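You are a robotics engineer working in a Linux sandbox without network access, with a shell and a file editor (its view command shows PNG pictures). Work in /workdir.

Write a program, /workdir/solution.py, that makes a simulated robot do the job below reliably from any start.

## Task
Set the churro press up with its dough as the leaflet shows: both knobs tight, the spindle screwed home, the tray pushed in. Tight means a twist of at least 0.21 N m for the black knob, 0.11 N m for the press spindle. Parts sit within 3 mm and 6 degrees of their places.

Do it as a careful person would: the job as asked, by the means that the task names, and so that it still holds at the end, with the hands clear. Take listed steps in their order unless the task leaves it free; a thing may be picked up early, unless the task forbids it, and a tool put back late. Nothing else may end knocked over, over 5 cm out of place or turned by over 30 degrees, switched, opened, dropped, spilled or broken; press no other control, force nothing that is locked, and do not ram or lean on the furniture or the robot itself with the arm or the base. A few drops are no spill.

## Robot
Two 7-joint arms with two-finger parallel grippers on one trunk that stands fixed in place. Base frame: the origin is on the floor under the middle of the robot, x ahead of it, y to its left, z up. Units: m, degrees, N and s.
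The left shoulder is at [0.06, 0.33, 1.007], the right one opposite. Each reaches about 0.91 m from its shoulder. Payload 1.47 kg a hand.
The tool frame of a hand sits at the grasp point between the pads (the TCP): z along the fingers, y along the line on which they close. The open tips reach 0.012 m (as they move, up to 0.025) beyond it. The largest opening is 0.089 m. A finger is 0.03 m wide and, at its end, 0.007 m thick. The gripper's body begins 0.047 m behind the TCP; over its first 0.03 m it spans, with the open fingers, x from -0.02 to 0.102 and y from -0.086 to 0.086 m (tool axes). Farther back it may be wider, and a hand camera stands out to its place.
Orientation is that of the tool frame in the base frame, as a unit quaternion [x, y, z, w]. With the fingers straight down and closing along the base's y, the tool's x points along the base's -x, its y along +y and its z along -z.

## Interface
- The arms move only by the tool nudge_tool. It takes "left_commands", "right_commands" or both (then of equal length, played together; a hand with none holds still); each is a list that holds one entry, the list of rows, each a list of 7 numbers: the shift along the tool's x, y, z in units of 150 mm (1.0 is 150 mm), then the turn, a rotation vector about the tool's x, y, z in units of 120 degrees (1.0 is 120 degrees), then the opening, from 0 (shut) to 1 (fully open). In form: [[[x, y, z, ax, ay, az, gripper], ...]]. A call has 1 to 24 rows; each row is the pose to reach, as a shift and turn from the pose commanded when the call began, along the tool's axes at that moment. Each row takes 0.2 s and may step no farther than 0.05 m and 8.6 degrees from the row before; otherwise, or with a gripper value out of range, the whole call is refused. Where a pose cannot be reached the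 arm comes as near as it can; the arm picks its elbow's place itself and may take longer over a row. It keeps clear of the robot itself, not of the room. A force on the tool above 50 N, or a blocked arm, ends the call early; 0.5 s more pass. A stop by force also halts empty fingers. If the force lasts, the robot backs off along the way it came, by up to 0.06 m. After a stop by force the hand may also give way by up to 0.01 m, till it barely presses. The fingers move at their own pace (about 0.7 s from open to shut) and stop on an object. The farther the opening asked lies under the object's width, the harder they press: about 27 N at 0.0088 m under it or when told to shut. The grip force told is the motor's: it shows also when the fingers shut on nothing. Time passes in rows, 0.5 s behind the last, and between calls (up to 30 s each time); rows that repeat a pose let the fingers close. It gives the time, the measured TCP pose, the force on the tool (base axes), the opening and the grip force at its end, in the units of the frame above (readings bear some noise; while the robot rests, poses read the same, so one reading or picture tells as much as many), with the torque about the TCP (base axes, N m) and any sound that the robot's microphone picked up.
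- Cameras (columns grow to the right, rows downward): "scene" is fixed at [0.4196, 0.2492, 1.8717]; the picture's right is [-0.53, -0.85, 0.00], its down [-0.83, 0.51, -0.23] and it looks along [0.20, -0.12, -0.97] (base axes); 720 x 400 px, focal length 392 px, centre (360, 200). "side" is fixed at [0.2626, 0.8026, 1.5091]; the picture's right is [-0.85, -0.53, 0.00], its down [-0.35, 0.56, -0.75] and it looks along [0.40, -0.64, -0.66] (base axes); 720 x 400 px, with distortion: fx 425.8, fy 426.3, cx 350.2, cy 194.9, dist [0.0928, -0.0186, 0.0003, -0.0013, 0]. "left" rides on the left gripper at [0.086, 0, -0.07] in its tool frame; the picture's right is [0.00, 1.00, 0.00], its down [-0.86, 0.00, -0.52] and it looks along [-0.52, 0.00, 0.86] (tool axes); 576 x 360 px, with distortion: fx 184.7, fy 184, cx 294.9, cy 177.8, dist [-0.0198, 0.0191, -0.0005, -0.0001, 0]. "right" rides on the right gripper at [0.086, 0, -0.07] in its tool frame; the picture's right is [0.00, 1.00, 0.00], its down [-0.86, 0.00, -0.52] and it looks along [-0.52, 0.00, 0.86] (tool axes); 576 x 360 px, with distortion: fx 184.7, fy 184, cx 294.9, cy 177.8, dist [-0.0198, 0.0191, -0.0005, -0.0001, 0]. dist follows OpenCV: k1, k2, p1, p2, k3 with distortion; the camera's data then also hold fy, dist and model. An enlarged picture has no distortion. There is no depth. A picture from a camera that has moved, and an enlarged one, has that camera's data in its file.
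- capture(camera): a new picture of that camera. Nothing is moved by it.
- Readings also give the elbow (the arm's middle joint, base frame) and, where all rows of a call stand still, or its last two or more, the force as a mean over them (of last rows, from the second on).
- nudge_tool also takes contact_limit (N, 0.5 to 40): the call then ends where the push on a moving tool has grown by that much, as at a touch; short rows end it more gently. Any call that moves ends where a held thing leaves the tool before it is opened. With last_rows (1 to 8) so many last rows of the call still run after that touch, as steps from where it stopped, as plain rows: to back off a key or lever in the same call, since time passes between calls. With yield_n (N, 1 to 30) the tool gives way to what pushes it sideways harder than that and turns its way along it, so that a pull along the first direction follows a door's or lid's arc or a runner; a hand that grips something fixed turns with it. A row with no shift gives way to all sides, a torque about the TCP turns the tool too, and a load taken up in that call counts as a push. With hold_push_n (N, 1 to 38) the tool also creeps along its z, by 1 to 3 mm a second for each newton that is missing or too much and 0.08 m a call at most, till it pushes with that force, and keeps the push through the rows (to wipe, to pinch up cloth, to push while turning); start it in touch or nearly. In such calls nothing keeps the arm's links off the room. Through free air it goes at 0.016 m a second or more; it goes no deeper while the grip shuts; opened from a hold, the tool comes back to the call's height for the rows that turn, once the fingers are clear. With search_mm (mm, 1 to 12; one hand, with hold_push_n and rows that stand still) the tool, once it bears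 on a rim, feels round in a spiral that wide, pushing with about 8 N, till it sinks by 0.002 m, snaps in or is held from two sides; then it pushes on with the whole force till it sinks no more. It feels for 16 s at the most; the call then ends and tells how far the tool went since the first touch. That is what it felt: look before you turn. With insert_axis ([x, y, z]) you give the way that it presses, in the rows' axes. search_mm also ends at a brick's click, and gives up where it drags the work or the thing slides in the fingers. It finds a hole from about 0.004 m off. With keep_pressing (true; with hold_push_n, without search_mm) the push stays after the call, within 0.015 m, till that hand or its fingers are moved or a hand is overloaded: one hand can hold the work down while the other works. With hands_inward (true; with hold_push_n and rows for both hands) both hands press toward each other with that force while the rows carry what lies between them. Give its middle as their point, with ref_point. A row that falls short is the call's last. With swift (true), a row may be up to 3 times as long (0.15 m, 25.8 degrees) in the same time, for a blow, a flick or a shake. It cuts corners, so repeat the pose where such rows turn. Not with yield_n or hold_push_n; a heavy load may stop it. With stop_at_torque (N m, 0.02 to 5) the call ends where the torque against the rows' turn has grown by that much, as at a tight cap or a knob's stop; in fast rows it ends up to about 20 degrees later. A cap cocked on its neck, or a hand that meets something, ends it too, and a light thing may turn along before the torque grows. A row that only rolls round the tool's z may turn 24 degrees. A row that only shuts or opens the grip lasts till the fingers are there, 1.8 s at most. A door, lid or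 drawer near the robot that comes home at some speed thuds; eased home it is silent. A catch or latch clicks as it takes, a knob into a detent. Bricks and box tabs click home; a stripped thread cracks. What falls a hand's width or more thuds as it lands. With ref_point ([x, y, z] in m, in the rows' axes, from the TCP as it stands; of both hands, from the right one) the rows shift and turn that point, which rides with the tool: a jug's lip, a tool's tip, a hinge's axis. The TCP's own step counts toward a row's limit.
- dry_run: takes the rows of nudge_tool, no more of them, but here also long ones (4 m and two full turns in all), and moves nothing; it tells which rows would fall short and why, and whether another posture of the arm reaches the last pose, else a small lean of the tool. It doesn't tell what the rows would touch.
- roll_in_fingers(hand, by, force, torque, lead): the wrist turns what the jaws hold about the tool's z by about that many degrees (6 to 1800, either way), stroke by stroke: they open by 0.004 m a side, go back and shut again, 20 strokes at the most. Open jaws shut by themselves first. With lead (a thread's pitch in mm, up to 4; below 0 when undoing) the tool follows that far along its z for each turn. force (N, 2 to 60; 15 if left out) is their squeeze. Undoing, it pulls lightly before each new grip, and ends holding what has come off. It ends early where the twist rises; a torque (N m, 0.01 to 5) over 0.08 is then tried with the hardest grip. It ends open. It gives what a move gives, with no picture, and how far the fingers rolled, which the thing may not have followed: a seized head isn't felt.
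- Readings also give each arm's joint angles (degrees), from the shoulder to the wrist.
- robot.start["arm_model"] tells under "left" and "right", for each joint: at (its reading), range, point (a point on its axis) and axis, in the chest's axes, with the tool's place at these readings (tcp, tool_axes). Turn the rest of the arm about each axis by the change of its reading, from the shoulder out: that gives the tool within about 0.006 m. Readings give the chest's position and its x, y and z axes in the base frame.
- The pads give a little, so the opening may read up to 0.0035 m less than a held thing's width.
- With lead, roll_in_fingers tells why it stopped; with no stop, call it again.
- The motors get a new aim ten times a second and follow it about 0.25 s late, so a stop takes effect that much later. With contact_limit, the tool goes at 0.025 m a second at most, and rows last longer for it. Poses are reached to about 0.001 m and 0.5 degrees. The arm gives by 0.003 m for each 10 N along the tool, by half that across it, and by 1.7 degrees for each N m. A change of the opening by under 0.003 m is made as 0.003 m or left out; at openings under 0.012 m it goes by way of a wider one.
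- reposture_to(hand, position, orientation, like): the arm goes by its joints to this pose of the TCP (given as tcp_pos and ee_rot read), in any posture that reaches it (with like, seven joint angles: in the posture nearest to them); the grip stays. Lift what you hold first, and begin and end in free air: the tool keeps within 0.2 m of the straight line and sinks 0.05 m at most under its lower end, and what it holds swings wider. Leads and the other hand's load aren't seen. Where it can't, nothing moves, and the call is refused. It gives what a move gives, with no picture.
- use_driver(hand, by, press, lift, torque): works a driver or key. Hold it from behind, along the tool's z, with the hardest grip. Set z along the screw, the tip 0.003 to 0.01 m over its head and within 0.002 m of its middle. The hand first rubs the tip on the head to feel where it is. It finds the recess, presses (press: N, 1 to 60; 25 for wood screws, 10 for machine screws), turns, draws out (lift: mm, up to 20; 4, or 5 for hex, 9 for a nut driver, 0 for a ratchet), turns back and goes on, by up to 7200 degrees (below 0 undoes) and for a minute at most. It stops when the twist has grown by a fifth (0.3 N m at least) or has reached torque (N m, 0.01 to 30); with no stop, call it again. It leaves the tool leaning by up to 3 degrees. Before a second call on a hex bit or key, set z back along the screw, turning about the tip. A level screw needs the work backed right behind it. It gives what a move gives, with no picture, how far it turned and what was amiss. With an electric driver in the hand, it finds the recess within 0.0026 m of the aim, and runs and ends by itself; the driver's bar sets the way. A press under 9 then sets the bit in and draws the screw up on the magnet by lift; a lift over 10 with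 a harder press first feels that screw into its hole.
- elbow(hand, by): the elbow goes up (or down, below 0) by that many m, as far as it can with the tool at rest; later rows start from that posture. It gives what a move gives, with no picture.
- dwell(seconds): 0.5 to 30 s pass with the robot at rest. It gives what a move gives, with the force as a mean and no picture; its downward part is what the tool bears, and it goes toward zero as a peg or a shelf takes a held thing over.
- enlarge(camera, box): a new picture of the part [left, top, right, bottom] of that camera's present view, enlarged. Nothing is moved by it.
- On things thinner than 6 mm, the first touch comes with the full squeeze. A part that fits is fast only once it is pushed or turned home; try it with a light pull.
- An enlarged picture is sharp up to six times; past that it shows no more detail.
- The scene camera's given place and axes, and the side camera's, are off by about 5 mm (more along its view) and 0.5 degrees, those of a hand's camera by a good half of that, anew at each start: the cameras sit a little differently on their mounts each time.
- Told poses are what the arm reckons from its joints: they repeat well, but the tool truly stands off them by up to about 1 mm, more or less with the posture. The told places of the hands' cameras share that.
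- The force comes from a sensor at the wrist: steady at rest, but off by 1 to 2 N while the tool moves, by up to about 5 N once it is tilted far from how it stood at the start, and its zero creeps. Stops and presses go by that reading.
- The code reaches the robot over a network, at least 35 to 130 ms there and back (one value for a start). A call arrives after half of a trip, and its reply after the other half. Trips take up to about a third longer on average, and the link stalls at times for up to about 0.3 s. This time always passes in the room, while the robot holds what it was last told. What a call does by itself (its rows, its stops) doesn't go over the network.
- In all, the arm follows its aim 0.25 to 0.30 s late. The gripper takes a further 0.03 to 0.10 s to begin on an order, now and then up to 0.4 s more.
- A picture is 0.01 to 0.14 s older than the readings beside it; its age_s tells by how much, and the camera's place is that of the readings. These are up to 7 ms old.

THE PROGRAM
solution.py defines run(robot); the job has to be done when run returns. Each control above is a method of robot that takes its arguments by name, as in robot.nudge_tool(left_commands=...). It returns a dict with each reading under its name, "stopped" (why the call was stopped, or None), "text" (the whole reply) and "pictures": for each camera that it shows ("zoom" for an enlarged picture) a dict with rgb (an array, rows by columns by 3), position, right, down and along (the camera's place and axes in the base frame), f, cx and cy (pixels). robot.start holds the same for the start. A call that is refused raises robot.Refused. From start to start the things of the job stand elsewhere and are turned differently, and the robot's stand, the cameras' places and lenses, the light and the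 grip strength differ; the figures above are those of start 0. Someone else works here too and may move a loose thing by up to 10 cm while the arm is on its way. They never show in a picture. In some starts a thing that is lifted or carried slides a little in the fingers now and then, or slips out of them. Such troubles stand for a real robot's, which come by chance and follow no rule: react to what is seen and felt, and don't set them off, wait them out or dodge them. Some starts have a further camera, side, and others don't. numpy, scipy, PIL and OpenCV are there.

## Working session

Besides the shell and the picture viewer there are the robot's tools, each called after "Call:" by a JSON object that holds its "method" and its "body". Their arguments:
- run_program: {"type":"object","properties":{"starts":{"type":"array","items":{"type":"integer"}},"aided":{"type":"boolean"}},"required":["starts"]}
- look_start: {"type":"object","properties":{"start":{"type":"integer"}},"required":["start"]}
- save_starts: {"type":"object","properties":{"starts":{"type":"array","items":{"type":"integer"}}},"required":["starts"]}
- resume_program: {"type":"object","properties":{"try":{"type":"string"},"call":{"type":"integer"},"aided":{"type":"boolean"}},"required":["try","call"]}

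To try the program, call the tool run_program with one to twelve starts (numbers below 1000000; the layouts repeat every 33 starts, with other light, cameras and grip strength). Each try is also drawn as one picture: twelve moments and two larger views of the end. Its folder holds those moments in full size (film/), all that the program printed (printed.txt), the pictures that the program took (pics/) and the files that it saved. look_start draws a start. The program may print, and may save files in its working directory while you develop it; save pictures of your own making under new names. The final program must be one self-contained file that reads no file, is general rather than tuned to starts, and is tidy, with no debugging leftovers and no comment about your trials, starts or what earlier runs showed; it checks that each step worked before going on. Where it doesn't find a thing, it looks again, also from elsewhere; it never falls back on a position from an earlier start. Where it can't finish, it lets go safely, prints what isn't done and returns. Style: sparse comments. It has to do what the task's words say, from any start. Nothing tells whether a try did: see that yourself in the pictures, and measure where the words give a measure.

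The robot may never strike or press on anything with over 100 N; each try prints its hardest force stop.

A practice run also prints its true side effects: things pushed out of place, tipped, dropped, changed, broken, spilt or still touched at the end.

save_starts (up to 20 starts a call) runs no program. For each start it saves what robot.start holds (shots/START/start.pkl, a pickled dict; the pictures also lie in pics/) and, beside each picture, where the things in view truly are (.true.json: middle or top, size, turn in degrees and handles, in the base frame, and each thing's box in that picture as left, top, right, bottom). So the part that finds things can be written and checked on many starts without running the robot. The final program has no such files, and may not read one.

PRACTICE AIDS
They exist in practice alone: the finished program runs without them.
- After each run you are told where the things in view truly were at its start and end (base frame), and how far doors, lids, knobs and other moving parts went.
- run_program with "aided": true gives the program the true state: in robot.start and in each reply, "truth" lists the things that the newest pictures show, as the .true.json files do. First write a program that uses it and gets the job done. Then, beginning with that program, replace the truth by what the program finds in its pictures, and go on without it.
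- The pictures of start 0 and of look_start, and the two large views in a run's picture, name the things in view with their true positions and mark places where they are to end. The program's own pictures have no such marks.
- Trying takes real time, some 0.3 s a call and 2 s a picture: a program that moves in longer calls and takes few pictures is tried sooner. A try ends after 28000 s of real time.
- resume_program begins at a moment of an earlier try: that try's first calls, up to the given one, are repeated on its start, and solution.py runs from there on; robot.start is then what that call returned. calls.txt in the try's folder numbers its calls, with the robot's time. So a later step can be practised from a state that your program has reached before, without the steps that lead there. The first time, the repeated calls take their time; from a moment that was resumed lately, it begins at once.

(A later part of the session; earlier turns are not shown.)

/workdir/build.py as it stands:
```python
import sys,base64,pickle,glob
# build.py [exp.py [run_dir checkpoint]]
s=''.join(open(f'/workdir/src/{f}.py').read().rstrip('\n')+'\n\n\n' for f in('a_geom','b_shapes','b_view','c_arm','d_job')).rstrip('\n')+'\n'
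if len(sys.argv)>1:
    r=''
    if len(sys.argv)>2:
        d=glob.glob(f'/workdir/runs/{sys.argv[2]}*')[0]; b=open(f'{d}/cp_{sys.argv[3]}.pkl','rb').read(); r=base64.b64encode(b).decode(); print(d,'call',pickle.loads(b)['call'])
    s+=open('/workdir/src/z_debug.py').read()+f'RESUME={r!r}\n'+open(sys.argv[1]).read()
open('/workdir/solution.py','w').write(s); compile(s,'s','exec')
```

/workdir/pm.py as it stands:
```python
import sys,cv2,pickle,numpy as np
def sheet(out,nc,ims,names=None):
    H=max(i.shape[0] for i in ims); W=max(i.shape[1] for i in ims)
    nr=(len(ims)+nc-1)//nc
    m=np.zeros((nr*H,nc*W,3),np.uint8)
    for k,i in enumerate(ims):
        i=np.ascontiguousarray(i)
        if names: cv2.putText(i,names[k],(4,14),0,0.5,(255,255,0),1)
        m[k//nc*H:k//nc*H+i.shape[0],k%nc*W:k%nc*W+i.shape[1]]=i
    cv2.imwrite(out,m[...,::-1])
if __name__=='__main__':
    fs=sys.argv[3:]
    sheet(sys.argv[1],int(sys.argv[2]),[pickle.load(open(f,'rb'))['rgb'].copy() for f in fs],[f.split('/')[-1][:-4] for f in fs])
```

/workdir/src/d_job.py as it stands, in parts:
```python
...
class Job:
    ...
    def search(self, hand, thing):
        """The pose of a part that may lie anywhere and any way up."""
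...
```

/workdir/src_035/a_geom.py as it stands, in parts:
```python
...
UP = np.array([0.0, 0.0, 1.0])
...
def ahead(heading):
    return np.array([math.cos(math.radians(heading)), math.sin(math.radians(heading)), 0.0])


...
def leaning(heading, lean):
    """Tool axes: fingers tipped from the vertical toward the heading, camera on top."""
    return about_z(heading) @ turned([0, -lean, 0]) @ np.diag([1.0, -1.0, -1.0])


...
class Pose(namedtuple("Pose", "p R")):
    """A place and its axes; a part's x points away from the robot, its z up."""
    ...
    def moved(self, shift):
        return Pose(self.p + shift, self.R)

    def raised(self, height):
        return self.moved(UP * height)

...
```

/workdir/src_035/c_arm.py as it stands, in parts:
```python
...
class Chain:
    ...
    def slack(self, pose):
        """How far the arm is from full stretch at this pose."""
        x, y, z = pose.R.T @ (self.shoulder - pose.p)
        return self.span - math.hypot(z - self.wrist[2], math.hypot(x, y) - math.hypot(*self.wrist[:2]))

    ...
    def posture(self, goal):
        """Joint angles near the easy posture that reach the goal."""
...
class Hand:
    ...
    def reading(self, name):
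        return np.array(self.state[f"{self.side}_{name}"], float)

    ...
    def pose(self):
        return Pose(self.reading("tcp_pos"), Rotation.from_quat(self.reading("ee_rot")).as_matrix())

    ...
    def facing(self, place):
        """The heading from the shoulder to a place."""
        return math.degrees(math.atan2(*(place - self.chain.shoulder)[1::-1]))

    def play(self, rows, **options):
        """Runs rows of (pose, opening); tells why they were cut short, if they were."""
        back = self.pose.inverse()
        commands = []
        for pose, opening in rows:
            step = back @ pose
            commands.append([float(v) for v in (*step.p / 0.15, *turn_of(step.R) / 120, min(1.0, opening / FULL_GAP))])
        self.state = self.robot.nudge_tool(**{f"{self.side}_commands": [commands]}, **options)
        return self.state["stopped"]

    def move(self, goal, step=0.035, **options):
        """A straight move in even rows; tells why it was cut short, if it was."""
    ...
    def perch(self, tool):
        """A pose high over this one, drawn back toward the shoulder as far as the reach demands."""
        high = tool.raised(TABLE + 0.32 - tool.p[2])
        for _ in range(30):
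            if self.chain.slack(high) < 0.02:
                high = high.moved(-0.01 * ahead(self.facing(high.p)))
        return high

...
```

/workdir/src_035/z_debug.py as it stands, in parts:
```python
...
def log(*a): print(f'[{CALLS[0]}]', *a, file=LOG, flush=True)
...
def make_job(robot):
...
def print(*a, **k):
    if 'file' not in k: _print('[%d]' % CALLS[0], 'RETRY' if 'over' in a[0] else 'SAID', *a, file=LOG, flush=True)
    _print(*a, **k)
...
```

```bash
cd /workdir; grep -n "RETRY\|STEP\|DONE" runs/036_start75/log.txt; awk '{n=substr($1,2)+0} n>=257 && n<=345' runs/036_start75/log.txt | sed -e 's/ M \[[^]]*\]//' -e 's/nudge_tool //' -e 's/  */ /g' | cut -c1-150
```

```text
1:[245] STEP 8 put the right knob on 315.8 315.8
30:[271] RETRY Starting this step over: the right hand did not get there (stopped in row 6 (right hand): the arm was blocked; the commanded pose is now the measured one).
60:[300] RETRY Starting this step over: the right hand did not get there (None).
128:[367] RETRY Starting this step over: the knob does not go into its place.
198:[432] RETRY Starting this step over: the knob does not go into its place.
318:[555] STEP 9 tighten the left knob 315.8 804.5
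522:[734] STEP 10 tighten the right knob 1118.7 807.3
737:[921] STEP 11 put the spindle in 1440.5 807.3
775:[954] STEP 12 screw the spindle home 1477.4 807.3
894:[1054] STEP 13 push the tray in 1658.8 807.3
935:[1089] DONE
[257] FIT f003_knob fitted level match 0.93 [ 699.63 -211.8 774.01] h-3.5 t0.0 d [-0.78 -0.5 -0.65]
[257] FIT f004_knob fitted refine match 0.95 [ 699.69 -211.88 774.66] h-3.8 t0.0 d [-0.72 -0.57 0. ]
[258] r [ 693. -210.9 1000.4] F [ 0. 0.2 -0.3] gap 30.0 28.0 q [ 8 11 2 114 -38 17 47] 
[259] r [ 750.2 63.8 1000.2] F [-0.1 0.3 -0.6] gap 30.0 28.2 q [ 6 45 33 72 -20 28 -7] 
[260] FIT f005_knob fitted level match 0.51 [754.32 67. 966.65] h43.6 t0.3 d [-0.72 -1.19 -3.33]
[260] FIT f006_knob fitted level match 0.93 [754.09 66.18 968.81] h43.3 t0.3 d [ 0.05 -0.01 -1.17]
[260] FIT f007_knob fitted refine match 0.85 [754.36 66.25 969.99] h43.4 t0.4 d [0.32 0.06 0. ]
[262] r [751.7 63.9 984.1] F [ 0. 0.3 -0.4] gap 30.0 28.7 q [ 6 46 33 72 -19 27 -7] 
[263] FIT f008_knob fitted level match 0.90 [755.35 66.55 953.45] h43.1 t0.3 d [-0.19 0.11 -0.4 ]
[263] FIT f009_knob fitted refine match 0.93 [755.37 66.55 953.85] h43.2 t0.3 d [-0.16 0.11 0. ]
[265] r [750.8 64.1 976.8] F [-0.3 0.4 -0.4] gap 30.0 27.6 q [ 6 46 32 73 -20 25 -7] 
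[266] r [751.3 64.6 972.3] F [-0.1 0.3 -0.3] gap 30.0 28.2 q [ 6 47 32 73 -20 25 -7] 
[266] SETTLE [ 0.1 0.26 -0.09]
[267] r [750.7 64.5 966.9] F [-2.1 -0.6 2.4] gap 30.0 28.0 q [ 6 47 32 74 -20 24 -7] {'contact_limit': 5} 
[268] r [749.5 66.8 966.8] F [-4.3 -2. 3.3] gap 30.0 27.8 q [ 30 43 1 72 -29 27 39] 
[269] r [749.5 66.8 966.8] F [-2.8 -0.1 -3.1] gap 30.0 28.4 q [ 30 43 1 72 -29 27 39] {'contact_limit': 4} 
[270] r [749.9 66.9 967.2] F [ -1. 3.2 -18. ] gap 30.0 28.4 q [ 30 44 2 70 -28 30 37] 
[271] r [749.5 66.5 967.2] F [-0.3 2. -5. ] gap 30.0 28.0 q [ 29 44 4 70 -30 31 38] stopped in row 6 (right hand): the arm was blocked; the commanded 
[271] RETRY Starting this step over: the right hand did not get there (stopped in row 6 (right hand): the arm was blocked; the commanded pose is now t
[272] r [751.4 62.1 999.2] F [ 0. 0.3 -2.4] gap 30.0 28.2 q [ 7 45 32 72 -18 28 -8] 
[273] r [ 693.2 -209.9 1003.4] F [-0.2 0.3 -0.4] gap 30.0 27.8 q [ 12 11 -1 114 -34 17 44] 
[274] r [ 694.5 -209.4 804.9] F [ 0. 0.2 -0.4] gap 30.0 27.7 q [ 47 46 -50 109 -68 -18 99] 
[275] r [ 694. -211.7 770.5] F [-0.3 0.1 -0.1] gap 30.0 27.9 q [ 49 54 -53 109 -60 -23 96] {'contact_limit': 3} stopped in row 11 (right hand): the fo
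[276] r [ 693.9 -211.7 770.5] F [-0.2 0. -0.3] gap 38.0 0.0 q [ 49 54 -53 109 -60 -23 96] 
[277] r [ 694.2 -211.9 810.2] F [ 0. 0.3 -0.3] gap 38.0 0.0 q [ 43 42 -44 110 -70 -14 96] 
[278] r [ 693.8 -212. 890.6] F [-0.1 0.2 -0.1] gap 38.0 0.0 q [ 21 23 -15 115 -60 3 72] 
[279] r [ 692.7 -211.7 1059.6] F [-0.1 0.2 -0.3] gap 38.0 0.2 q [ 9 7 3 110 -28 24 38] 
[280] reposture_to r [ 601.4 -229.2 1010.5] F [-0.1 -0.1 -0.2] gap 38.0 0.1 q [ 6 -6 4 131 1 19 0] 
[282] r [ 601.6 -229.1 1010.2] F [-0.2 0.2 -0.2] gap 44.1 0.0 q [ 6 -6 4 131 1 19 0] 
[283] r [ 694. -212.1 999.2] F [-0.3 0. -0.1] gap 44.1 0.1 q [ 9 12 2 114 -36 17 46] 
[284] r [ 694.8 -213.4 810.4] F [-0.1 -0.2 -0.2] gap 44.1 0.0 q [ 46 46 -50 106 -80 -18 110] 
[285] FIT f010_knob sight_loose fit match 0.71 [ 699.25 -212.96 739.91] h-4.5 t0.0 d [-0.32 0.07 0.25]
[286] r [ 693.6 -211.5 795.6] F [-0.3 0.1 -0.4] gap 44.1 0.0 q [ 49 50 -54 107 -72 -21 106] 
[287] r [ 694. -212.9 771.1] F [-0.2 0.2 0.2] gap 44.1 0.1 q [ 51 57 -56 108 -63 -25 102] {'contact_limit': 5} 
[288] FIT f011_knob sight_loose fit match 0.77 [ 699.95 -212.75 739.85] h-4.2 t0.0 d [ 0.7 0.2 -0.18]
[289] r [ 694. -213.1 771. ] F [-0.7 -0.1 2.3] gap 30.4 28.1 q [ 51 56 -56 108 -63 -25 102] 
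[290] r [ 693.8 -212.8 805.2] F [-0.4 -0.2 -0.3] gap 30.4 27.6 q [ 47 47 -51 106 -77 -19 108] 
[291] FIT f012_knob fitted level match 0.89 [ 699.47 -213.73 773.71] h-4.3 t0.1 d [-0.17 -0.59 -0.51]
[291] FIT f013_knob fitted refine match 0.84 [ 699.53 -213.78 774.21] h-4.4 t0.1 d [-0.11 -0.64 -0. ]
[292] r [ 693.6 -213.3 1000.7] F [ 0. 0.2 -0.4] gap 30.0 27.9 q [ 54 50 -79 78 -117 -49 160] 
[293] r [ 725.2 -57.5 1002.5] F [-0.5 0.1 -0.3] gap 30.0 27.4 q [ 32 64 -69 27 -108 -63 163] 
[294] r [ 725.1 -56.6 1001.7] F [ 0.1 0.3 -0.5] gap 30.0 27.5 q [ 32 65 -68 27 -108 -63 163] 
[295] r [ 725.5 -54.7 1001.3] F [-0.2 0.1 -0.4] gap 30.0 27.9 q [ 32 65 -69 27 -108 -63 163] 
[296] r [ 693.4 -213.2 1060.3] F [-0.3 0.2 -0.3] gap 30.0 28.0 q [ 51 53 -87 67 -113 -61 163] 
[297] r [ 694.6 -212.6 1060.6] F [ 0.2 0.3 -0.1] gap 30.0 27.7 q [ 50 54 -88 65 -114 -62 164] 
[298] r [ 719.8 -82.1 1031.1] F [ 0. 0. -0.2] gap 30.0 28.0 q [ 35 64 -81 31 -101 -68 164] 
[299] r [ 720.6 -73.1 1028.2] F [ 0. 0.3 -0.6] gap 30.0 27.5 q [ 33 65 -82 27 -98 -68 165] 
[300] r [ 720.4 -71.4 1028.2] F [ 0.2 0. -0.4] gap 30.0 28.2 q [ 33 65 -82 27 -98 -68 165] 
[300] RETRY Starting this step over: the right hand did not get there (None).
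[301] r [ 693.6 -212.8 1000.5] F [-0.2 0.1 -0.6] gap 30.0 28.2 q [ 56 58 -89 80 -105 -56 155] 
[302] r [ 693.9 -214.2 806.3] F [ 0. 0.3 -0.2] gap 30.0 28.2 q [ 57 64 -70 102 -78 -35 125] 
[303] r [ 694. -212.5 771. ] F [0. 0. 0.4] gap 30.0 28.3 q [ 56 67 -68 104 -67 -35 117] {'contact_limit': 3} stopped in row 11 (right hand): the force
[304] r [ 694. -212.5 771. ] F [0. 0.2 0. ] gap 38.0 0.0 q [ 56 67 -68 104 -67 -35 117] 
[305] r [ 694.2 -212.2 810.9] F [-0.1 0.3 -0.2] gap 38.0 0.0 q [ 57 62 -70 103 -78 -34 124] 
[306] r [ 694.7 -212.6 891.3] F [-0.1 0.3 0.1] gap 38.0 0.0 q [ 58 57 -76 95 -97 -39 141] 
[307] r [ 693.3 -212.8 1059.9] F [ 0.1 0.1 -0.1] gap 38.0 0.1 q [ 51 55 -90 67 -112 -62 163] 
[308] reposture_to r [ 600.9 -231.3 1010.1] F [-0.1 0.2 -0.1] gap 38.0 0.1 q [ 6 -6 4 132 2 19 -2] 
[310] reposture_to r [ 558.3 -106.6 1009.4] F [-0.2 0.6 -0.3] gap 38.0 0.0 q [ 8 -6 17 130 -18 23 30] 
[312] reposture_to r [ 444. -260.1 1009.9] F [-0.1 0.3 0. ] gap 38.0 0.1 q [ 9 -41 2 159 2 27 -2] 
[314] reposture_to r [ 605.3 -362.9 1010.4] F [-0.1 0.2 -0.3] gap 38.0 0.1 q [ 3 -6 -7 130 20 23 -31] 
[315] LEAD 0.62 [ 700. -214.17 739.64] h-4.7 t3.4
[316] r [ 605.4 -363. 1010.4] F [-0.1 0.2 -0.2] gap 44.1 0.2 q [ 3 -6 -7 130 20 23 -31] 
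[317] r [ 694.9 -211.8 1000. ] F [-0.3 0.7 -0.1] gap 44.1 0.0 q [ 15 12 -5 114 -36 16 46] 
[318] r [ 694.7 -213.9 809.7] F [-0.3 0.1 0.1] gap 44.1 0.0 q [ 41 41 -41 112 -61 -13 87] 
[319] FIT f014_knob sight_loose fit match 0.68 [ 699.38 -213.48 739.89] h-4.7 t0.0 d [-0.89 -0.18 0.23]
[320] r [ 694.2 -213.1 796.7] F [-0.1 0.3 -0.2] gap 44.1 0.0 q [ 45 45 -46 112 -58 -17 88] 
[321] r [ 693.8 -213.2 769.4] F [0. 0.5 0. ] gap 44.1 0.1 q [ 48 52 -49 111 -53 -21 88] {'contact_limit': 5} 
[322] FIT f015_knob sight_loose fit match 0.67 [ 700.34 -213.36 739.48] h-4.5 t0.0 d [ 0.95 0.12 -0.18]
[323] r [ 694.7 -212.9 770.5] F [0. 0.3 0.1] gap 44.1 0.1 q [ 46 51 -48 111 -54 -20 88] {'contact_limit': 5} 
[324] r [ 694.7 -212.9 770.4] F [0. 0.4 0.3] gap 30.0 28.0 q [ 46 51 -48 111 -54 -20 88] 
[325] r [ 695.2 -213.1 805. ] F [-0.1 0.3 -0.2] gap 30.0 27.6 q [ 42 42 -42 112 -60 -13 86] 
[326] FIT f016_knob fitted level match 0.95 [ 700.72 -214.17 773.79] h-4.6 t0.0 d [-0.11 -0.52 -0.47]
[326] FIT f017_knob fitted refine match 0.95 [ 700.79 -214.26 774.26] h-4.7 t0.0 d [-0.04 -0.61 0. ]
[327] r [ 694.1 -212.7 1001.7] F [ 0.1 0.2 -0.2] gap 30.0 27.9 q [ 12 11 -2 114 -35 17 46] 
[328] r [ 750. 63.7 1000. ] F [ 0.2 0.4 -0.1] gap 30.0 27.4 q [ 8 44 30 71 -16 28 -9] 
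[329] FIT f018_knob fitted level match 0.93 [754.16 66.19 968.47] h43.4 t0.4 d [-0.04 -1.14 -0.77]
[329] FIT f019_knob fitted refine match 0.93 [754.33 66.12 969.25] h43.1 t0.3 d [ 0.12 -1.22 0.01]
[331] r [750.4 63.6 983.8] F [ 0. 0.3 -0.3] gap 30.0 28.0 q [ 8 45 29 73 -16 26 -8] 
[332] FIT f020_knob fitted level match 0.90 [754.7 66.19 952.67] h42.6 t0.3 d [-0.03 -0.09 -0.4 ]
[332] FIT f021_knob fitted refine match 0.95 [754.66 66.25 953.07] h42.5 t0.3 d [-0.07 -0.03 -0. ]
[334] r [751.8 64.6 978.1] F [0.1 0.3 0. ] gap 30.0 27.6 q [ 8 46 30 72 -16 26 -9] 
[335] r [750.6 63.8 972.6] F [-0.1 0.3 -0.2] gap 30.0 27.9 q [ 8 46 30 73 -16 25 -9] 
[336] r [750.3 64.5 973.2] F [-0.2 0.5 -0.1] gap 30.0 27.7 q [ 8 46 30 73 -16 25 -9] 
[337] r [751.2 64.9 973. ] F [0.1 0.4 0. ] gap 30.0 27.5 q [ 8 46 29 73 -16 25 -9] 
[338] r [751.1 63.5 972.2] F [ 0. 0.6 -0.2] gap 30.0 27.8 q [ 8 46 29 73 -16 25 -9] 
[339] r [750.6 64.5 973.6] F [ 0.3 0.2 -0.2] gap 30.0 28.0 q [ 8 46 29 73 -16 25 -9] 
[339] SETTLE [-0.26 0.29 0.71]
[340] r [750.9 64.4 970. ] F [0.2 0.4 0.5] gap 30.0 28.2 q [ 8 46 29 74 -16 24 -9] {'contact_limit': 5} stopped in row 4 (right hand): the force on th
[341] r [750.5 66.5 970.3] F [-0.6 0.1 1.1] gap 30.0 27.7 q [ 33 43 -2 72 -25 27 37] 
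[342] r [750.1 67.2 975.3] F [-0.2 0.2 -0.1] gap 30.0 27.7 q [ 33 43 -2 71 -25 28 37] {'contact_limit': 4} 
[343] r [750.3 66.9 988.9] F [-0.2 0.3 -0.5] gap 30.0 27.5 q [ 33 42 -1 70 -24 30 36] 
[344] FIT f022_knob fitted level match 1.00 [754.25 66.89 950.97] h13.0 t0.2 d [-1.19 -0.17 -7.22]
```

```bash
cd /workdir; grep -E "^\[(267|268|269|270|271|272)\]" runs/036_start75/log.txt | cut -c1-420; sed -n '295,299p' runs/036_start75/calls.txt | cut -c1-400; awk '{n=substr($1,2)+0} n>=340 && n<=432' runs/036_start75/log.txt | grep -v "FIT.*level" | sed -e 's/ M \[[^]]*\]//' -e 's/ q \[[^]]*\]//' -e 's/nudge_tool //' -e 's/  */ /g' | cut -c1-125
```

```text
[267] nudge_tool r [750.7  64.5 966.9] F [-2.1 -0.6  2.4] M [-0.03, -0.01, -0.02] gap 30.0 28.0 q [  6  47  32  74 -20  24  -7] {'contact_limit': 5}  
[268] nudge_tool r [749.5  66.8 966.8] F [-4.3 -2.   3.3] M [-0.03, 0.03, 0.0] gap 30.0 27.8 q [ 30  43   1  72 -29  27  39]   
[269] nudge_tool r [749.5  66.8 966.8] F [-2.8 -0.1 -3.1] M [0.04, -0.18, -0.01] gap 30.0 28.4 q [ 30  43   1  72 -29  27  39] {'contact_limit': 4}  
[270] nudge_tool r [749.9  66.9 967.2] F [ -1.    3.2 -18. ] M [0.14, -0.07, -0.02] gap 30.0 28.4 q [ 30  44   2  70 -28  30  37]   
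[271] nudge_tool r [749.5  66.5 967.2] F [-0.3  2.  -5. ] M [-0.02, -0.01, -0.04] gap 30.0 28.0 q [ 29  44   4  70 -30  31  38]  stopped in row 6 (right hand): the arm was blocked; the commanded pose is now the measured one 
[271] RETRY Starting this step over: the right hand did not get there (stopped in row 6 (right hand): the arm was blocked; the commanded pose is now the measured one).
[272] nudge_tool r [751.4  62.1 999.2] F [ 0.   0.3 -2.4] M [0.07, -0.15, -0.01] gap 30.0 28.2 q [  7  45  32  72 -18  28  -8]   
295 388.5 s nudge_tool
296 390.7 s nudge_tool
297 391.8 s nudge_tool
298 393.9 s nudge_tool
299 394.7 s nudge_tool
[340] r [750.9 64.4 970. ] F [0.2 0.4 0.5] gap 30.0 28.2 {'contact_limit': 5} stopped in row 4 (right hand): the force on the
[341] r [750.5 66.5 970.3] F [-0.6 0.1 1.1] gap 30.0 27.7 
[342] r [750.1 67.2 975.3] F [-0.2 0.2 -0.1] gap 30.0 27.7 {'contact_limit': 4} 
[343] r [750.3 66.9 988.9] F [-0.2 0.3 -0.5] gap 30.0 27.5 
[346] r [752. 64.6 991.2] F [ 0. 0.4 -0.4] gap 30.0 28.6 
[347] FIT f024_knob fitted refine match 1.00 [755.33 66.41 953.27] h42.8 t0.2 d [-0.17 -0.05 -0. ]
[349] r [751.5 66. 985.1] F [ 0.1 0.4 -0.5] gap 30.0 27.9 
[350] r [752.1 64.9 980. ] F [-0.2 0. -0.2] gap 30.0 28.0 
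[350] SETTLE [ 0.3 -0.16 -0.09]
[351] r [752.2 65. 969.8] F [0. 0.4 0.2] gap 30.0 27.4 {'contact_limit': 5} stopped in row 6 (right hand): the force on the t
[352] r [751.7 67.5 969.9] F [-0.4 0.3 2.1] gap 30.0 27.7 
[353] r [751.8 67.1 975.2] F [ 0.1 0.4 -0.3] gap 30.0 27.2 {'contact_limit': 4} 
[354] r [751.7 67.1 996.2] F [-0.1 0.5 -0.6] gap 30.0 28.3 
[355] FIT f026_knob fitted refine match 1.00 [755.99 66.7 958.31] h12.7 t0.7 d [ 0.19 -0.29 0. ]
[357] r [751.6 65.4 991.5] F [-0.2 0.3 -0.1] gap 30.0 27.6 
[358] FIT f028_knob fitted refine match 1.00 [754.52 66.74 953.54] h42.8 t0.4 d [-0.34 -0.35 0. ]
[360] r [752.4 65. 984.2] F [ 0. 0.5 -0.5] gap 30.0 27.9 
[361] r [751.8 66. 979.7] F [ 0.2 0.4 -0.5] gap 30.0 28.2 
[362] r [751.5 65.3 979.8] F [-0.1 0.2 -0.1] gap 30.0 28.3 
[363] r [752. 65.6 980.5] F [-0.1 0.2 -0.3] gap 30.0 28.1 
[363] SETTLE [0.09 0.18 0.41]
[364] r [752.6 65.1 969.9] F [-1.3 -0.3 3.9] gap 30.0 27.9 {'contact_limit': 5} 
[365] r [752.7 67.3 970. ] F [1. 0.2 4.4] gap 30.0 27.7 
[366] r [752. 67. 970.3] F [ 0. 0.2 -0.1] gap 30.0 28.0 {'contact_limit': 4} 
[367] r [751.6 67.1 997. ] F [-0.1 0.1 -0.3] gap 30.0 27.9 
[367] RETRY Starting this step over: the knob does not go into its place.
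[368] r [750.7 63.8 999.8] F [ 0. 0.4 -0.1] gap 30.0 28.3 
[369] r [ 695.6 -213.5 1000.3] F [0. 0.2 0. ] gap 30.0 27.6 
[370] r [ 695.4 -212.7 806.5] F [-0.4 0.2 -0.2] gap 30.0 28.0 
[371] r [ 694.7 -212.8 770.4] F [-0.3 0.7 0.6] gap 30.0 27.9 {'contact_limit': 3} stopped in row 11 (right hand): the force o
[372] r [ 694.7 -212.9 770.3] F [0. 0.4 0. ] gap 38.0 0.1 
[373] r [ 694.7 -213.7 810.4] F [-0.3 0.3 0.1] gap 38.0 0.1 
[374] r [ 694.4 -213.8 890.7] F [0. 0.2 0. ] gap 38.0 0.0 
[375] r [ 694.1 -213.3 1059.9] F [-0.3 0.1 0. ] gap 38.0 0.1 
[376] reposture_to r [ 601.8 -231.6 1010.3] F [-0.3 0.1 -0.2] gap 38.0 0.1 
[378] reposture_to r [ 558.7 -108.1 1009.9] F [-0.2 0.3 0. ] gap 38.0 0.2 
[380] reposture_to r [ 444.1 -260.9 1009.7] F [-0.2 0.3 0. ] gap 38.0 0.1 
[382] reposture_to r [ 605.5 -364.2 1009.6] F [-0.2 0.1 0.1] gap 38.0 0.0 
[383] LEAD 0.7 [ 699.85 -212.76 740.1 ] h-4.3 t3.3
[384] r [ 605.3 -363.6 1009.9] F [-0.1 0.3 -0.1] gap 44.1 0.0 
[385] r [ 694.6 -212.9 999.9] F [-0.2 0.3 -0.1] gap 44.1 0.0 
[386] r [ 695.7 -212.9 810.3] F [-0.1 0.2 0. ] gap 44.1 0.0 
[387] FIT f029_knob sight_loose fit match 0.60 [ 699.59 -214.31 739.76] h-7.5 t0.0 d [-0.46 -0.69 0.1 ]
[388] r [ 694.3 -213.4 796.1] F [-0.2 0.4 -0.1] gap 44.1 0.0 
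[389] r [ 694.4 -214. 769.8] F [-0.1 0.7 0. ] gap 44.1 0.0 {'contact_limit': 5} 
[390] FIT f030_knob sight_loose fit match 0.81 [ 700.06 -214.11 739.47] h-3.9 t0.0 d [ 0.47 0.21 -0.19]
[391] r [ 694.4 -214.1 770. ] F [-0.3 0.3 0.2] gap 30.4 28.0 
[392] r [ 694.2 -213.9 804.9] F [-0.3 0.1 -0.1] gap 30.4 28.1 
[393] FIT f032_knob fitted refine match 0.71 [ 699.3 -215.39 774.56] h-4.7 t0.0 d [-0.47 -0.78 0. ]
[393] FIT f034_knob fitted refine match 0.85 [ 699.13 -215.33 774.56] h-9.4 t0.0 d [0.36 0.28 0. ]
[394] r [ 693.9 -213.8 1000.1] F [ 0. 0.3 -0.4] gap 30.4 28.0 
[395] r [752. 63.4 999.5] F [-0.3 0.4 -0.8] gap 30.4 28.3 
[396] FIT f037_knob fitted refine match 0.78 [756.71 64.98 969.17] h45.9 t0.3 d [-0.16 0.46 -0. ]
[398] r [750.2 64.8 984.6] F [-0.2 0.2 -0.4] gap 30.4 27.6 
[399] FIT f039_knob fitted refine match 0.82 [754.09 67.2 954.27] h47.1 t0.4 d [-0.67 0.51 0. ]
[401] r [751.7 64.7 976.6] F [-0.1 0.3 -0.3] gap 30.4 27.4 
[402] r [751.7 64.8 972.6] F [ 0.1 0.3 -0.2] gap 30.4 28.0 
[403] r [751.3 64.9 972.5] F [ 0. 0.6 -0.5] gap 30.4 28.1 
[403] SETTLE [ 0.03 -0.03 -0.03]
[404] r [751.4 65.3 969.3] F [-0.8 0.1 3.8] gap 30.4 28.1 {'contact_limit': 5} 
[405] r [750.7 66.9 969.7] F [0.2 0.1 3.6] gap 30.4 28.4 
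[406] r [750.3 67.1 971.1] F [-0.3 0.2 -0.4] gap 30.4 28.2 {'contact_limit': 4} 
[407] r [750.3 67.3 988. ] F [-0.2 0.4 -0.6] gap 30.4 28.2 
[408] FIT f041_knob fitted refine match 0.87 [755.44 67.58 957.65] h16.7 t0.1 d [ 0.68 0.47 -0. ]
[410] r [751.6 64.1 984.3] F [ 0.1 0.3 -0.4] gap 30.4 28.2 
[411] FIT f043_knob fitted refine match 0.92 [755.24 66.76 953.94] h46.4 t0.3 d [-0.54 -0.19 0. ]
[413] r [750.7 63.9 977.1] F [-0.1 0.4 -0.4] gap 30.4 27.6 
[414] r [751.3 64.5 972.6] F [ 0. 0.4 -0.6] gap 30.4 27.7 
[414] SETTLE [0.17 0.1 0.1 ]
[415] r [751.5 64.8 969.4] F [0.1 0.5 0.3] gap 30.4 27.8 {'contact_limit': 5} stopped in row 4 (right hand): the force on the
[416] r [750.1 67.1 969.6] F [0.2 0.7 1.7] gap 30.4 28.3 
[417] r [751.1 67.5 975.3] F [-0.1 0.4 -0.3] gap 30.4 27.9 {'contact_limit': 4} 
[418] r [750.8 67.6 987.6] F [-0.3 0.3 -0.6] gap 30.4 28.1 
[419] FIT f045_knob fitted refine match 0.95 [756.24 67.83 957.29] h16.5 t0.5 d [ 0.61 -0.07 0. ]
[421] r [751.1 63.8 983.8] F [-0.1 0.7 -0.4] gap 30.4 27.7 
[422] FIT f047_knob fitted refine match 0.93 [754.82 66.02 953.46] h46.2 t0.1 d [-0.7 -0.61 -0. ]
[424] r [751. 64.3 977.8] F [ 0.2 0.4 -0.1] gap 30.4 27.8 
[425] r [751.9 64.7 971.7] F [-0.1 0.3 -0.3] gap 30.4 28.8 
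[426] r [750.8 65.6 973. ] F [ 0.1 0.2 -0.3] gap 30.4 27.9 
[427] r [751.9 64.6 972. ] F [-0.1 0.2 -0.5] gap 30.4 27.8 
[428] r [751.2 64.6 972.7] F [-0.2 0.2 -0.3] gap 30.4 28.2 
[428] SETTLE [-0.25 -0.13 0.18]
[429] r [751.1 64.4 969.3] F [1.2 0.9 3.4] gap 30.4 27.4 {'contact_limit': 5} 
[430] r [750.7 66.7 969.5] F [0.5 0.4 4.7] gap 30.4 27.7 
[431] r [750.7 66.8 969.9] F [ 0. 0.3 -0.3] gap 30.0 27.4 {'contact_limit': 4} 
[432] r [750.7 66.5 989.3] F [-0.2 0.3 -0.3] gap 30.0 27.8 
[432] RETRY Starting this step over: the knob does not go into its place.
```

```bash
cd /workdir; cat fm2.py; python3 fm2.py 3 036_75:f020 036_75:f022 036_75:f024 036_75:f026 036_75:f028 036_75:f041; awk '{n=substr($1,2)+0} n>=433 && n<=555' runs/036_start75/log.txt | grep -E "stand|SETTLE|contact_limit|RETRY|SEATED" | sed -e 's/ M \[[^]]*\]//' -e 's/ q \[[^]]*\]//' -e 's/nudge_tool //' -e 's/  */ /g' | cut -c1-125
```

```text
import sys,glob,cv2
from pm import sheet
fs=[]
for p in sys.argv[2:]:
    r,n=p.split(':'); a,b=r.split('_'); fs+=sorted(glob.glob(f'/workdir/runs/{a}_start{b}/{n}*.jpg'))
sheet('/tmp/m.png',int(sys.argv[1]),[cv2.resize(cv2.imread(f)[...,::-1],(432,270),interpolation=cv2.INTER_AREA) for f in fs],[f.split('start')[-1][:-4] for f in fs])
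[436] r [ 694.2 -213.1 770. ] F [-0.2 0.4 0.3] gap 30.0 28.1 {'contact_limit': 3} stopped in row 11 (right hand): the force o
[456] r [ 699.2 -213.3 772.5] F [0. 0.3 0.3] gap 38.0 0.0 {'contact_limit': 4} 
[463] r [ 610.3 -217.1 768.7] F [-0.3 0.6 0.8] gap 31.9 27.6 {'contact_limit': 4} stopped in row 13 (right hand): the force o
[482] r [ 620.4 -220.5 772.6] F [-0.4 0.4 0.5] gap 40.3 0.1 {'contact_limit': 4} 
[490] r [ 570.4 -177.2 768.6] F [-0.6 0.2 0. ] gap 31.2 27.7 {'contact_limit': 4} stopped in row 13 (right hand): the force o
[507] r [ 575.6 -182.6 770.2] F [-0.7 0.2 -0.1] gap 44.1 0.1 {'contact_limit': 5} 
[509] r [ 574.5 -180.4 770.1] F [-0.6 0.3 0. ] gap 44.1 0.0 {'contact_limit': 5} 
[521] SETTLE [-0.14 0.25 -0.61]
[522] r [750.4 63.9 969.8] F [-1.9 0. 4. ] gap 30.0 27.5 {'contact_limit': 5} 
[524] r [749.3 66.8 970.5] F [-0.7 -0.1 -0.1] gap 30.0 27.8 {'contact_limit': 4} 
[532] SETTLE [ 0.11 0.25 -0.6 ]
[533] r [750.8 64.1 969.9] F [-1.5 0.6 3.8] gap 30.0 27.7 {'contact_limit': 5} 
[535] r [749.7 66.5 970.9] F [-0.4 0. -0.3] gap 30.0 27.5 {'contact_limit': 4} 
[546] SETTLE [ 0.02 0.44 -0.32]
[547] r [750.4 63.5 969.3] F [-2.3 -0.6 4. ] gap 30.0 28.2 {'contact_limit': 5} 
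[549] r [749.3 65. 967.7] F [-1.3 -0.4 -0.7] gap 30.0 27.7 {'contact_limit': 4} stopped in row 5 (right hand): the force on t
[554] FIT f064_stand sight_stand refine match 0.83 [735.54 124.2 739.38] h16.9 t0.0 d [-0.76 -1.74 -0.29]
[555] SEATED knob [ 0.1 -62.12 201.86] h-3.2 t0.0 [ 0.1 -0.12 3.86] 0.98 30
```

View /tmp/m.png

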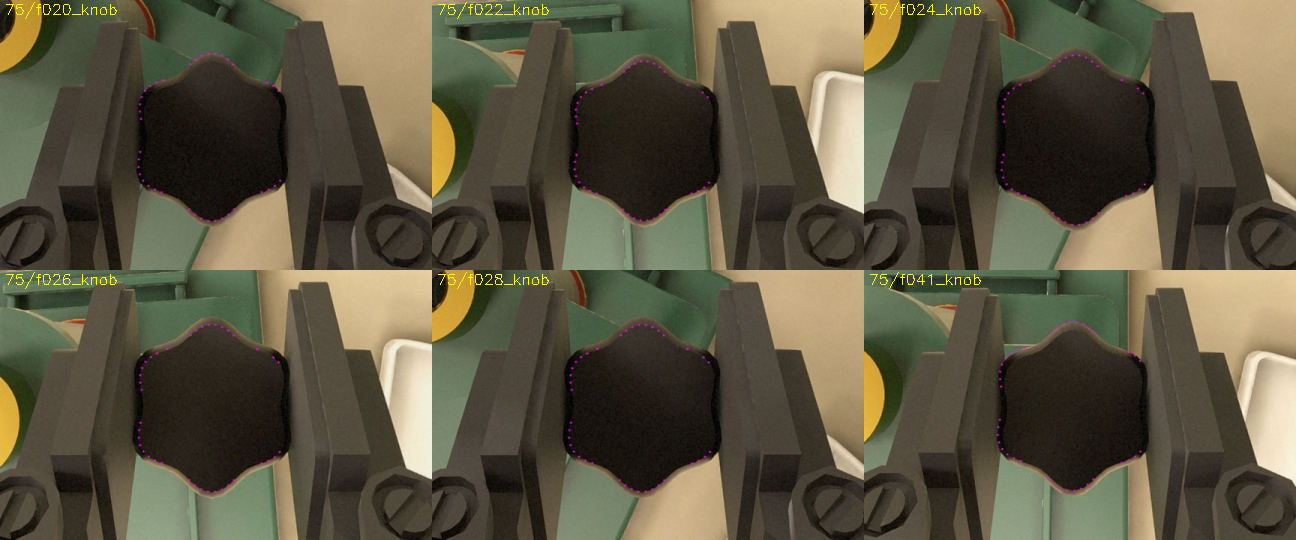

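```bash
cd /workdir; cat > e19.py <<'E'
def run(robot):
    job=make_job(robot); h=job.right; h.opening=0
    h.state=robot.dwell(seconds=0.5)
    base=h.pose.moved(np.array([-0.032,-0.157,0]))
    for top in (0.36,0.42):
        high=h.perch(base); 
        hi=high.raised(top-0.32)
        for _ in range(30):
            if h.chain.slack(hi) < 0.02: hi = hi.moved(-0.01 * ahead(h.facing(hi.p)))
        h.move(hi,0.025)
        try:
            h.state=job.robot.reposture_to(hand='right',position=high.p.tolist(),orientation=Rotation.from_matrix(high.R).as_quat().tolist(),like=h.chain.posture(high).tolist())
            print('ok',top,h.state['text'][:600]); break
        except robot.Refused as e: print('refused',top,e)
E
python3 build.py e19.py 035_start75 7
```

```text
/workdir/runs/035_start75 call 245
```

Call:
{"method": "resume_program", "body": {"try": "036_start75", "call": 295}}

```text
start 75: the program ran to its end; ended at 393 s after 5 calls; force stops 0; side effects: churro knob2 is still touched; picture: runs/037_start75/film.png
truly, at the start (base frame, m): press stand middle [0.712, 0.12, 0.84], turned -72.0 degrees; star die middle [0.734, 0.462, 0.771], turned -99.0 degrees; barrel seal middle [0.618, 0.476, 0.742], turned -105.0 degrees; press barrel middle [0.559, 0.198, 0.79], turned -82.0 degrees; chilled dough middle [0.66, -0.327, 0.773], turned -83.0 degrees; press piston middle [0.563, 0.299, 0.755], turned -75.0 degrees; press yoke middle [0.794, -0.215, 0.753], turned -120.0 degrees; catch tray middle [0.716, -0.068, 0.75], turned -88.0 degrees; black knob middle [0.55, -0.121, 0.751], turned -77.0 degrees; black knob middle [0.699, -0.21, 0.751], turned -94.0 degrees; press spindle middle [0.718, 0.364, 0.796], turned -99.0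 degrees
truly, at the end (base frame, m): press stand middle [0.711, 0.118, 0.84], turned -73.0 degrees; star die middle [0.735, 0.125, 0.811], turned -73.0 degrees; barrel seal middle [0.735, 0.124, 0.817], turned -116.0 degrees; press barrel middle [0.735, 0.125, 0.87], turned -50.0 degrees; press yoke middle [0.734, 0.126, 0.933], turned -73.0 degrees; catch tray middle [0.716, -0.068, 0.75], turned -88.0 degrees; black knob middle [0.717, 0.185, 0.949], turned -69.0 degrees; black knob middle [0.697, -0.21, 1.119], turned -68.0 degrees; press spindle middle [0.718, 0.364, 0.796], turned -99.0 degrees; parts block middle [0.726, 0.413, 0.755], turned -99.0 degrees; dough dish middle [0.66, -0.327, 0.743], turned -83.0 degrees
refused 0.36 it found no way there; nothing moved
refused 0.42 it found no way there; nothing moved
```

```bash
cd /workdir; cat > e19.py <<'E'
def run(robot):
    job=make_job(robot); h=job.right; h.opening=0
    h.state=robot.dwell(seconds=0.5)
    base=h.pose.moved(np.array([-0.032,-0.157,0]))
    h.move(h.perch(base),0.025)
    q=lambda: np.round(h.reading('joint angles'))
    print(q(),h.reading('elbow'))
    start=h.pose
    for name,goal in (('back',start.moved(-0.1*ahead(h.facing(start.p)))),
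        ('face',Pose(start.p,leaning(h.facing(start.p),42))),
        ('backface',Pose(start.p-0.1*ahead(h.facing(start.p)),leaning(h.facing(start.p),42))),
        ('hover',Pose(start.p-0.1*ahead(h.facing(start.p))-0.05*UP,leaning(h.facing(start.p),35)))):
        try:
            h.state=job.robot.reposture_to(hand='right',position=goal.p.tolist(),orientation=Rotation.from_matrix(goal.R).as_quat().tolist(),like=h.chain.posture(goal).tolist())
            print('ok',name,q(),h.gap); break
        except robot.Refused as e: print('refused',name,e)
    else:
        h.state=job.robot.elbow(hand='right',by=0.3); print(q(),h.reading('elbow'),h.state['text'][:300])
E
python3 build.py e19.py 035_start75 7
```

```text
/workdir/runs/035_start75 call 245
```

Call:
{"method": "resume_program", "body": {"try": "036_start75", "call": 295}}

```text
start 75: the program ran to its end; ended at 393 s after 7 calls; force stops 0; side effects: churro knob2 is still touched; picture: runs/038_start75/film.png
truly, at the start (base frame, m): press stand middle [0.712, 0.12, 0.84], turned -72.0 degrees; star die middle [0.734, 0.462, 0.771], turned -99.0 degrees; barrel seal middle [0.618, 0.476, 0.742], turned -105.0 degrees; press barrel middle [0.559, 0.198, 0.79], turned -82.0 degrees; chilled dough middle [0.66, -0.327, 0.773], turned -83.0 degrees; press piston middle [0.563, 0.299, 0.755], turned -75.0 degrees; press yoke middle [0.794, -0.215, 0.753], turned -120.0 degrees; catch tray middle [0.716, -0.068, 0.75], turned -88.0 degrees; black knob middle [0.55, -0.121, 0.751], turned -77.0 degrees; black knob middle [0.699, -0.21, 0.751], turned -94.0 degrees; press spindle middle [0.718, 0.364, 0.796], turned -99.0 degrees
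truly, at the end (base frame, m): press stand middle [0.711, 0.118, 0.84], turned -73.0 degrees; star die middle [0.735, 0.125, 0.811], turned -73.0 degrees; barrel seal middle [0.735, 0.124, 0.817], turned -116.0 degrees; press barrel middle [0.735, 0.125, 0.87], turned -50.0 degrees; press yoke middle [0.734, 0.126, 0.933], turned -73.0 degrees; catch tray middle [0.716, -0.068, 0.75], turned -88.0 degrees; black knob middle [0.717, 0.185, 0.949], turned -69.0 degrees; black knob middle [0.698, -0.21, 1.042], turned -68.0 degrees; press spindle middle [0.718, 0.364, 0.796], turned -99.0 degrees; dough dish middle [0.66, -0.327, 0.743], turned -83.0 degrees; parts block middle [0.726, 0.413, 0.755], turned -99.0 degrees
[  37.   42.  -65.   69. -111.  -61.  128.] [ 0.26 -0.24  1.21]
refused back it found no way there; nothing moved
refused face it found no way there; nothing moved
refused backface it found no way there; nothing moved
refused hover it found no way there; nothing moved
[  29.   36.  -46.   67. -126.  -55.  135.] [ 0.25 -0.27  1.22] clock: 393.3
left_tcp_pos: [0.4699, 0.4998, 1.0599]
left_ee_rot: [0.976, 0.0, 0.216, -0.001]
left_contact_force: [-0.1, 0.3, -0.4]
left_moment: [-0.08, -0.05, -0.01]
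left_finger_gap: 0.0498
left_grip_force: 0.1
left_joint angles: [-7.6, -25.0, -16.7, 133.3, 4.0, 47.9, -26.3]
left_elbow: [-0.0199, 0.
```

```bash
cd /workdir; python3 - <<'E'
import re,glob,numpy as np
for d in sorted(glob.glob('runs/03[1345]_start*')):
    step='';out={}
    try: L=open(d+'/log.txt').read().split('\n')
    except: continue
    for l in L:
        if m:=re.search(r'STEP (\d+)',l): step=m[1]
        if m:=re.search(r'nudge_tool . \[([^]]*)\].* q \[([^]]*)\]',l):
            q=np.array(m[2].split(),int); p=np.array(m[1].split(),float)
            if p[2]>950 and q[5]<-30 and abs(q[4])>70: out[step]=q.tolist()
    if out: print(d,out)
E
grep -l "did not get there" runs/0[23]*/log.txt runs/0[23]*/printed.txt 2>/dev/null | xargs -n1 dirname | sort -u
```

```text
runs/031_start13 {'0': [47, 37, -14, 56, 153, -66, -117]}
runs/031_start20 {'0': [45, 37, -14, 57, 153, -66, -117], '2': [-10, 46, 63, 85, 99, -56, -107], '3': [-5, 46, 68, 64, 106, -69, -125]}
runs/031_start22 {'0': [47, 35, -15, 60, 153, -65, -116]}
runs/033_start34 {'': [22, 52, 54, 44, 102, -85, -106]}
runs/033_start35 {'': [27, 52, 44, 38, 109, -84, -110]}
runs/033_start36 {'': [29, 57, 44, 28, 107, -85, -115]}
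runs/033_start37 {'': [31, 59, 31, 24, 118, -82, -117]}
runs/033_start38 {'': [42, 34, -7, 61, 148, -66, -113]}
runs/033_start41 {'': [19, 53, 50, 39, 104, -85, -109]}
runs/033_start44 {'': [22, 53, 51, 40, 103, -85, -108]}
runs/035_start41 {'0': [19, 54, 50, 38, 104, -85, -109]}
runs/035_start67 {'0': [26, 55, 51, 34, 102, -86, -112]}
runs/035_start68 {'0': [26, 54, 50, 37, 104, -86, -110]}
runs/035_start69 {'0': [24, 53, 47, 39, 106, -84, -109]}
runs/035_start70 {'0': [30, 60, 36, 23, 113, -83, -116]}
runs/035_start71 {'0': [47, 35, -16, 60, 154, -64, -117]}
runs/035_start75 {'8': [49, 52, -84, 64, -118, -60, 167]}
runs/035_start77 {'0': [18, 50, 55, 48, 102, -85, -104]}
runs/025_start0
runs/027_start10
runs/027_start11
runs/027_start12
runs/027_start3
runs/027_start4
runs/027_start6
runs/027_start9
runs/028_start33
runs/028_start47
runs/028_start49
runs/029_start1
runs/029_start2
runs/029_start4
runs/029_start8
runs/031_start17
runs/033_start34
runs/033_start36
runs/033_start40
runs/033_start42
runs/035_start73
runs/035_start75
runs/035_start76
runs/036_start75
```

```bash
cd /workdir; grep -H "did not get there" runs/03[135]*/log.txt | cut -c1-170; c(){ awk -v a=$2 -v b=$3 '{n=substr($1,2)+0} n>=a && n<=b' runs/$1/log.txt | grep -v FIT | sed -e 's/ F \[[^]]*\] M \[[^]]*\]//' -e 's/nudge_tool //' -e 's/  */ /g' | cut -c1-110; }; c 035_start41 0 28
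```

```text
runs/031_start17/log.txt:[59] RETRY Starting this step over: the left hand did not get there (stopped in row 9 (left hand): the held thing left the tool; the commanded po
runs/031_start17/log.txt:[234] RETRY Starting this step over: the right hand did not get there (stopped in row 4 (right hand): the held thing left the tool; the commanded
runs/033_start34/log.txt:[62] RETRY first the left hand did not get there (stopped in row 10 (left hand): the held thing left the tool; the commanded pose is now the meas
runs/033_start36/log.txt:[27] RETRY Starting this step over: the left hand did not get there (stopped in row 5 (left hand): the held thing left the tool; the commanded po
runs/033_start40/log.txt:[25] RETRY Starting this step over: the left hand did not get there (stopped in row 5 (left hand): the held thing left the tool; the commanded po
runs/033_start40/log.txt:[79] RETRY first the left hand did not get there (stopped in row 4 (left hand): the held thing left the tool; the commanded pose is now the measu
runs/033_start42/log.txt:[59] RETRY first the left hand did not get there (stopped in row 6 (left hand): the held thing left the tool; the commanded pose is now the measu
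runs/035_start73/log.txt:[59] RETRY Starting this step over: the left hand did not get there (stopped in row 5 (left hand): the held thing left the tool; the commanded po
runs/035_start75/log.txt:[261] RETRY Starting this step over: the right hand did not get there (None).
runs/035_start75/log.txt:[284] RETRY Starting this step over: the right hand did not get there (None).
runs/035_start76/log.txt:[691] RETRY Starting this step over: the right hand did not get there (stopped in row 4 (right hand): the held thing left the tool; the commanded
[0] STEP 0 fit the die 0.0 0.0
[1] reposture_to r [ 469.8 -420.5 1059.9] gap 88.8 0.1 q [ -4 -30 -9 138 2 47 -14] 
[2] reposture_to l [ 580.3 347.1 1010.2] gap 88.8 0.0 q [ 0 -12 -2 137 -1 19 1] 
[4] reposture_to l [ 609.1 176. 1010.2] gap 88.8 0.0 q [ 9 -2 7 127 0 20 0] 
[6] l [ 669.1 158.8 1005.3] gap 88.8 0.0 q [ 9 11 7 110 -2 28 2] 
[8] l [ 694.8 163.6 1008.8] gap 88.8 0.1 q [ -4 23 17 88 14 53 -52] 
[10] l [603.6 177. 980.2] gap 88.8 0.1 q [-52 12 82 134 64 -20 -63] 
[12] l [643.8 120.3 996.9] gap 88.8 0.1 q [ 12 50 49 61 104 -77 -94] 
[14] l [ 643.6 120.2 1059.7] gap 88.8 0.1 q [ 19 54 50 38 104 -85 -109] 
[15] reposture_to l [ 611.4 458.6 1009.7] gap 88.8 0.0 q [ -7 -3 -6 128 -1 19 1] 
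[17] l [ 611.6 458.6 1009.9] gap 58.0 0.0 q [ -7 -3 -6 128 0 20 0] 
[18] l [705.8 476.7 999.6] gap 58.0 0.1 q [-11 14 -1 116 14 5 -15] 
[19] l [706.9 475.7 835.5] gap 58.0 0.0 q [-24 35 16 118 15 -19 -21] 
[21] l [702.2 478.3 820.9] gap 58.0 0.0 q [-25 36 16 119 14 -21 -21] 
[22] l [703. 477.5 803.5] gap 58.0 0.0 q [-25 39 16 118 13 -22 -21] {'contact_limit': 5} 
[24] l [702.7 478. 804.3] gap 42.8 25.5 q [-25 39 16 118 13 -23 -21] 
[25] l [702.3 477.1 838.2] gap 42.8 26.0 q [-24 34 15 119 14 -19 -21] 
[27] l [ 702. 477.9 1020.4] gap 42.8 25.9 q [-13 11 0 116 12 7 -13] 
[28] l [ 696.1 147. 1020.6] gap 42.8 25.9 q [ 33 13 -17 110 -39 18 55] 
 File "solution.py", line 1582, in run
 log('STEP',i,name,job.left.state.get('clock'),job.right.state.get('clock')); job.persist(step); checkpoint(jo
 ~~~~~~~~~~~^^^^^^
 File "solution.py", line 1471, in persist
 raise Failed("seven attempts went wrong")
<run_path>.Failed: seven attempts went wrong
```

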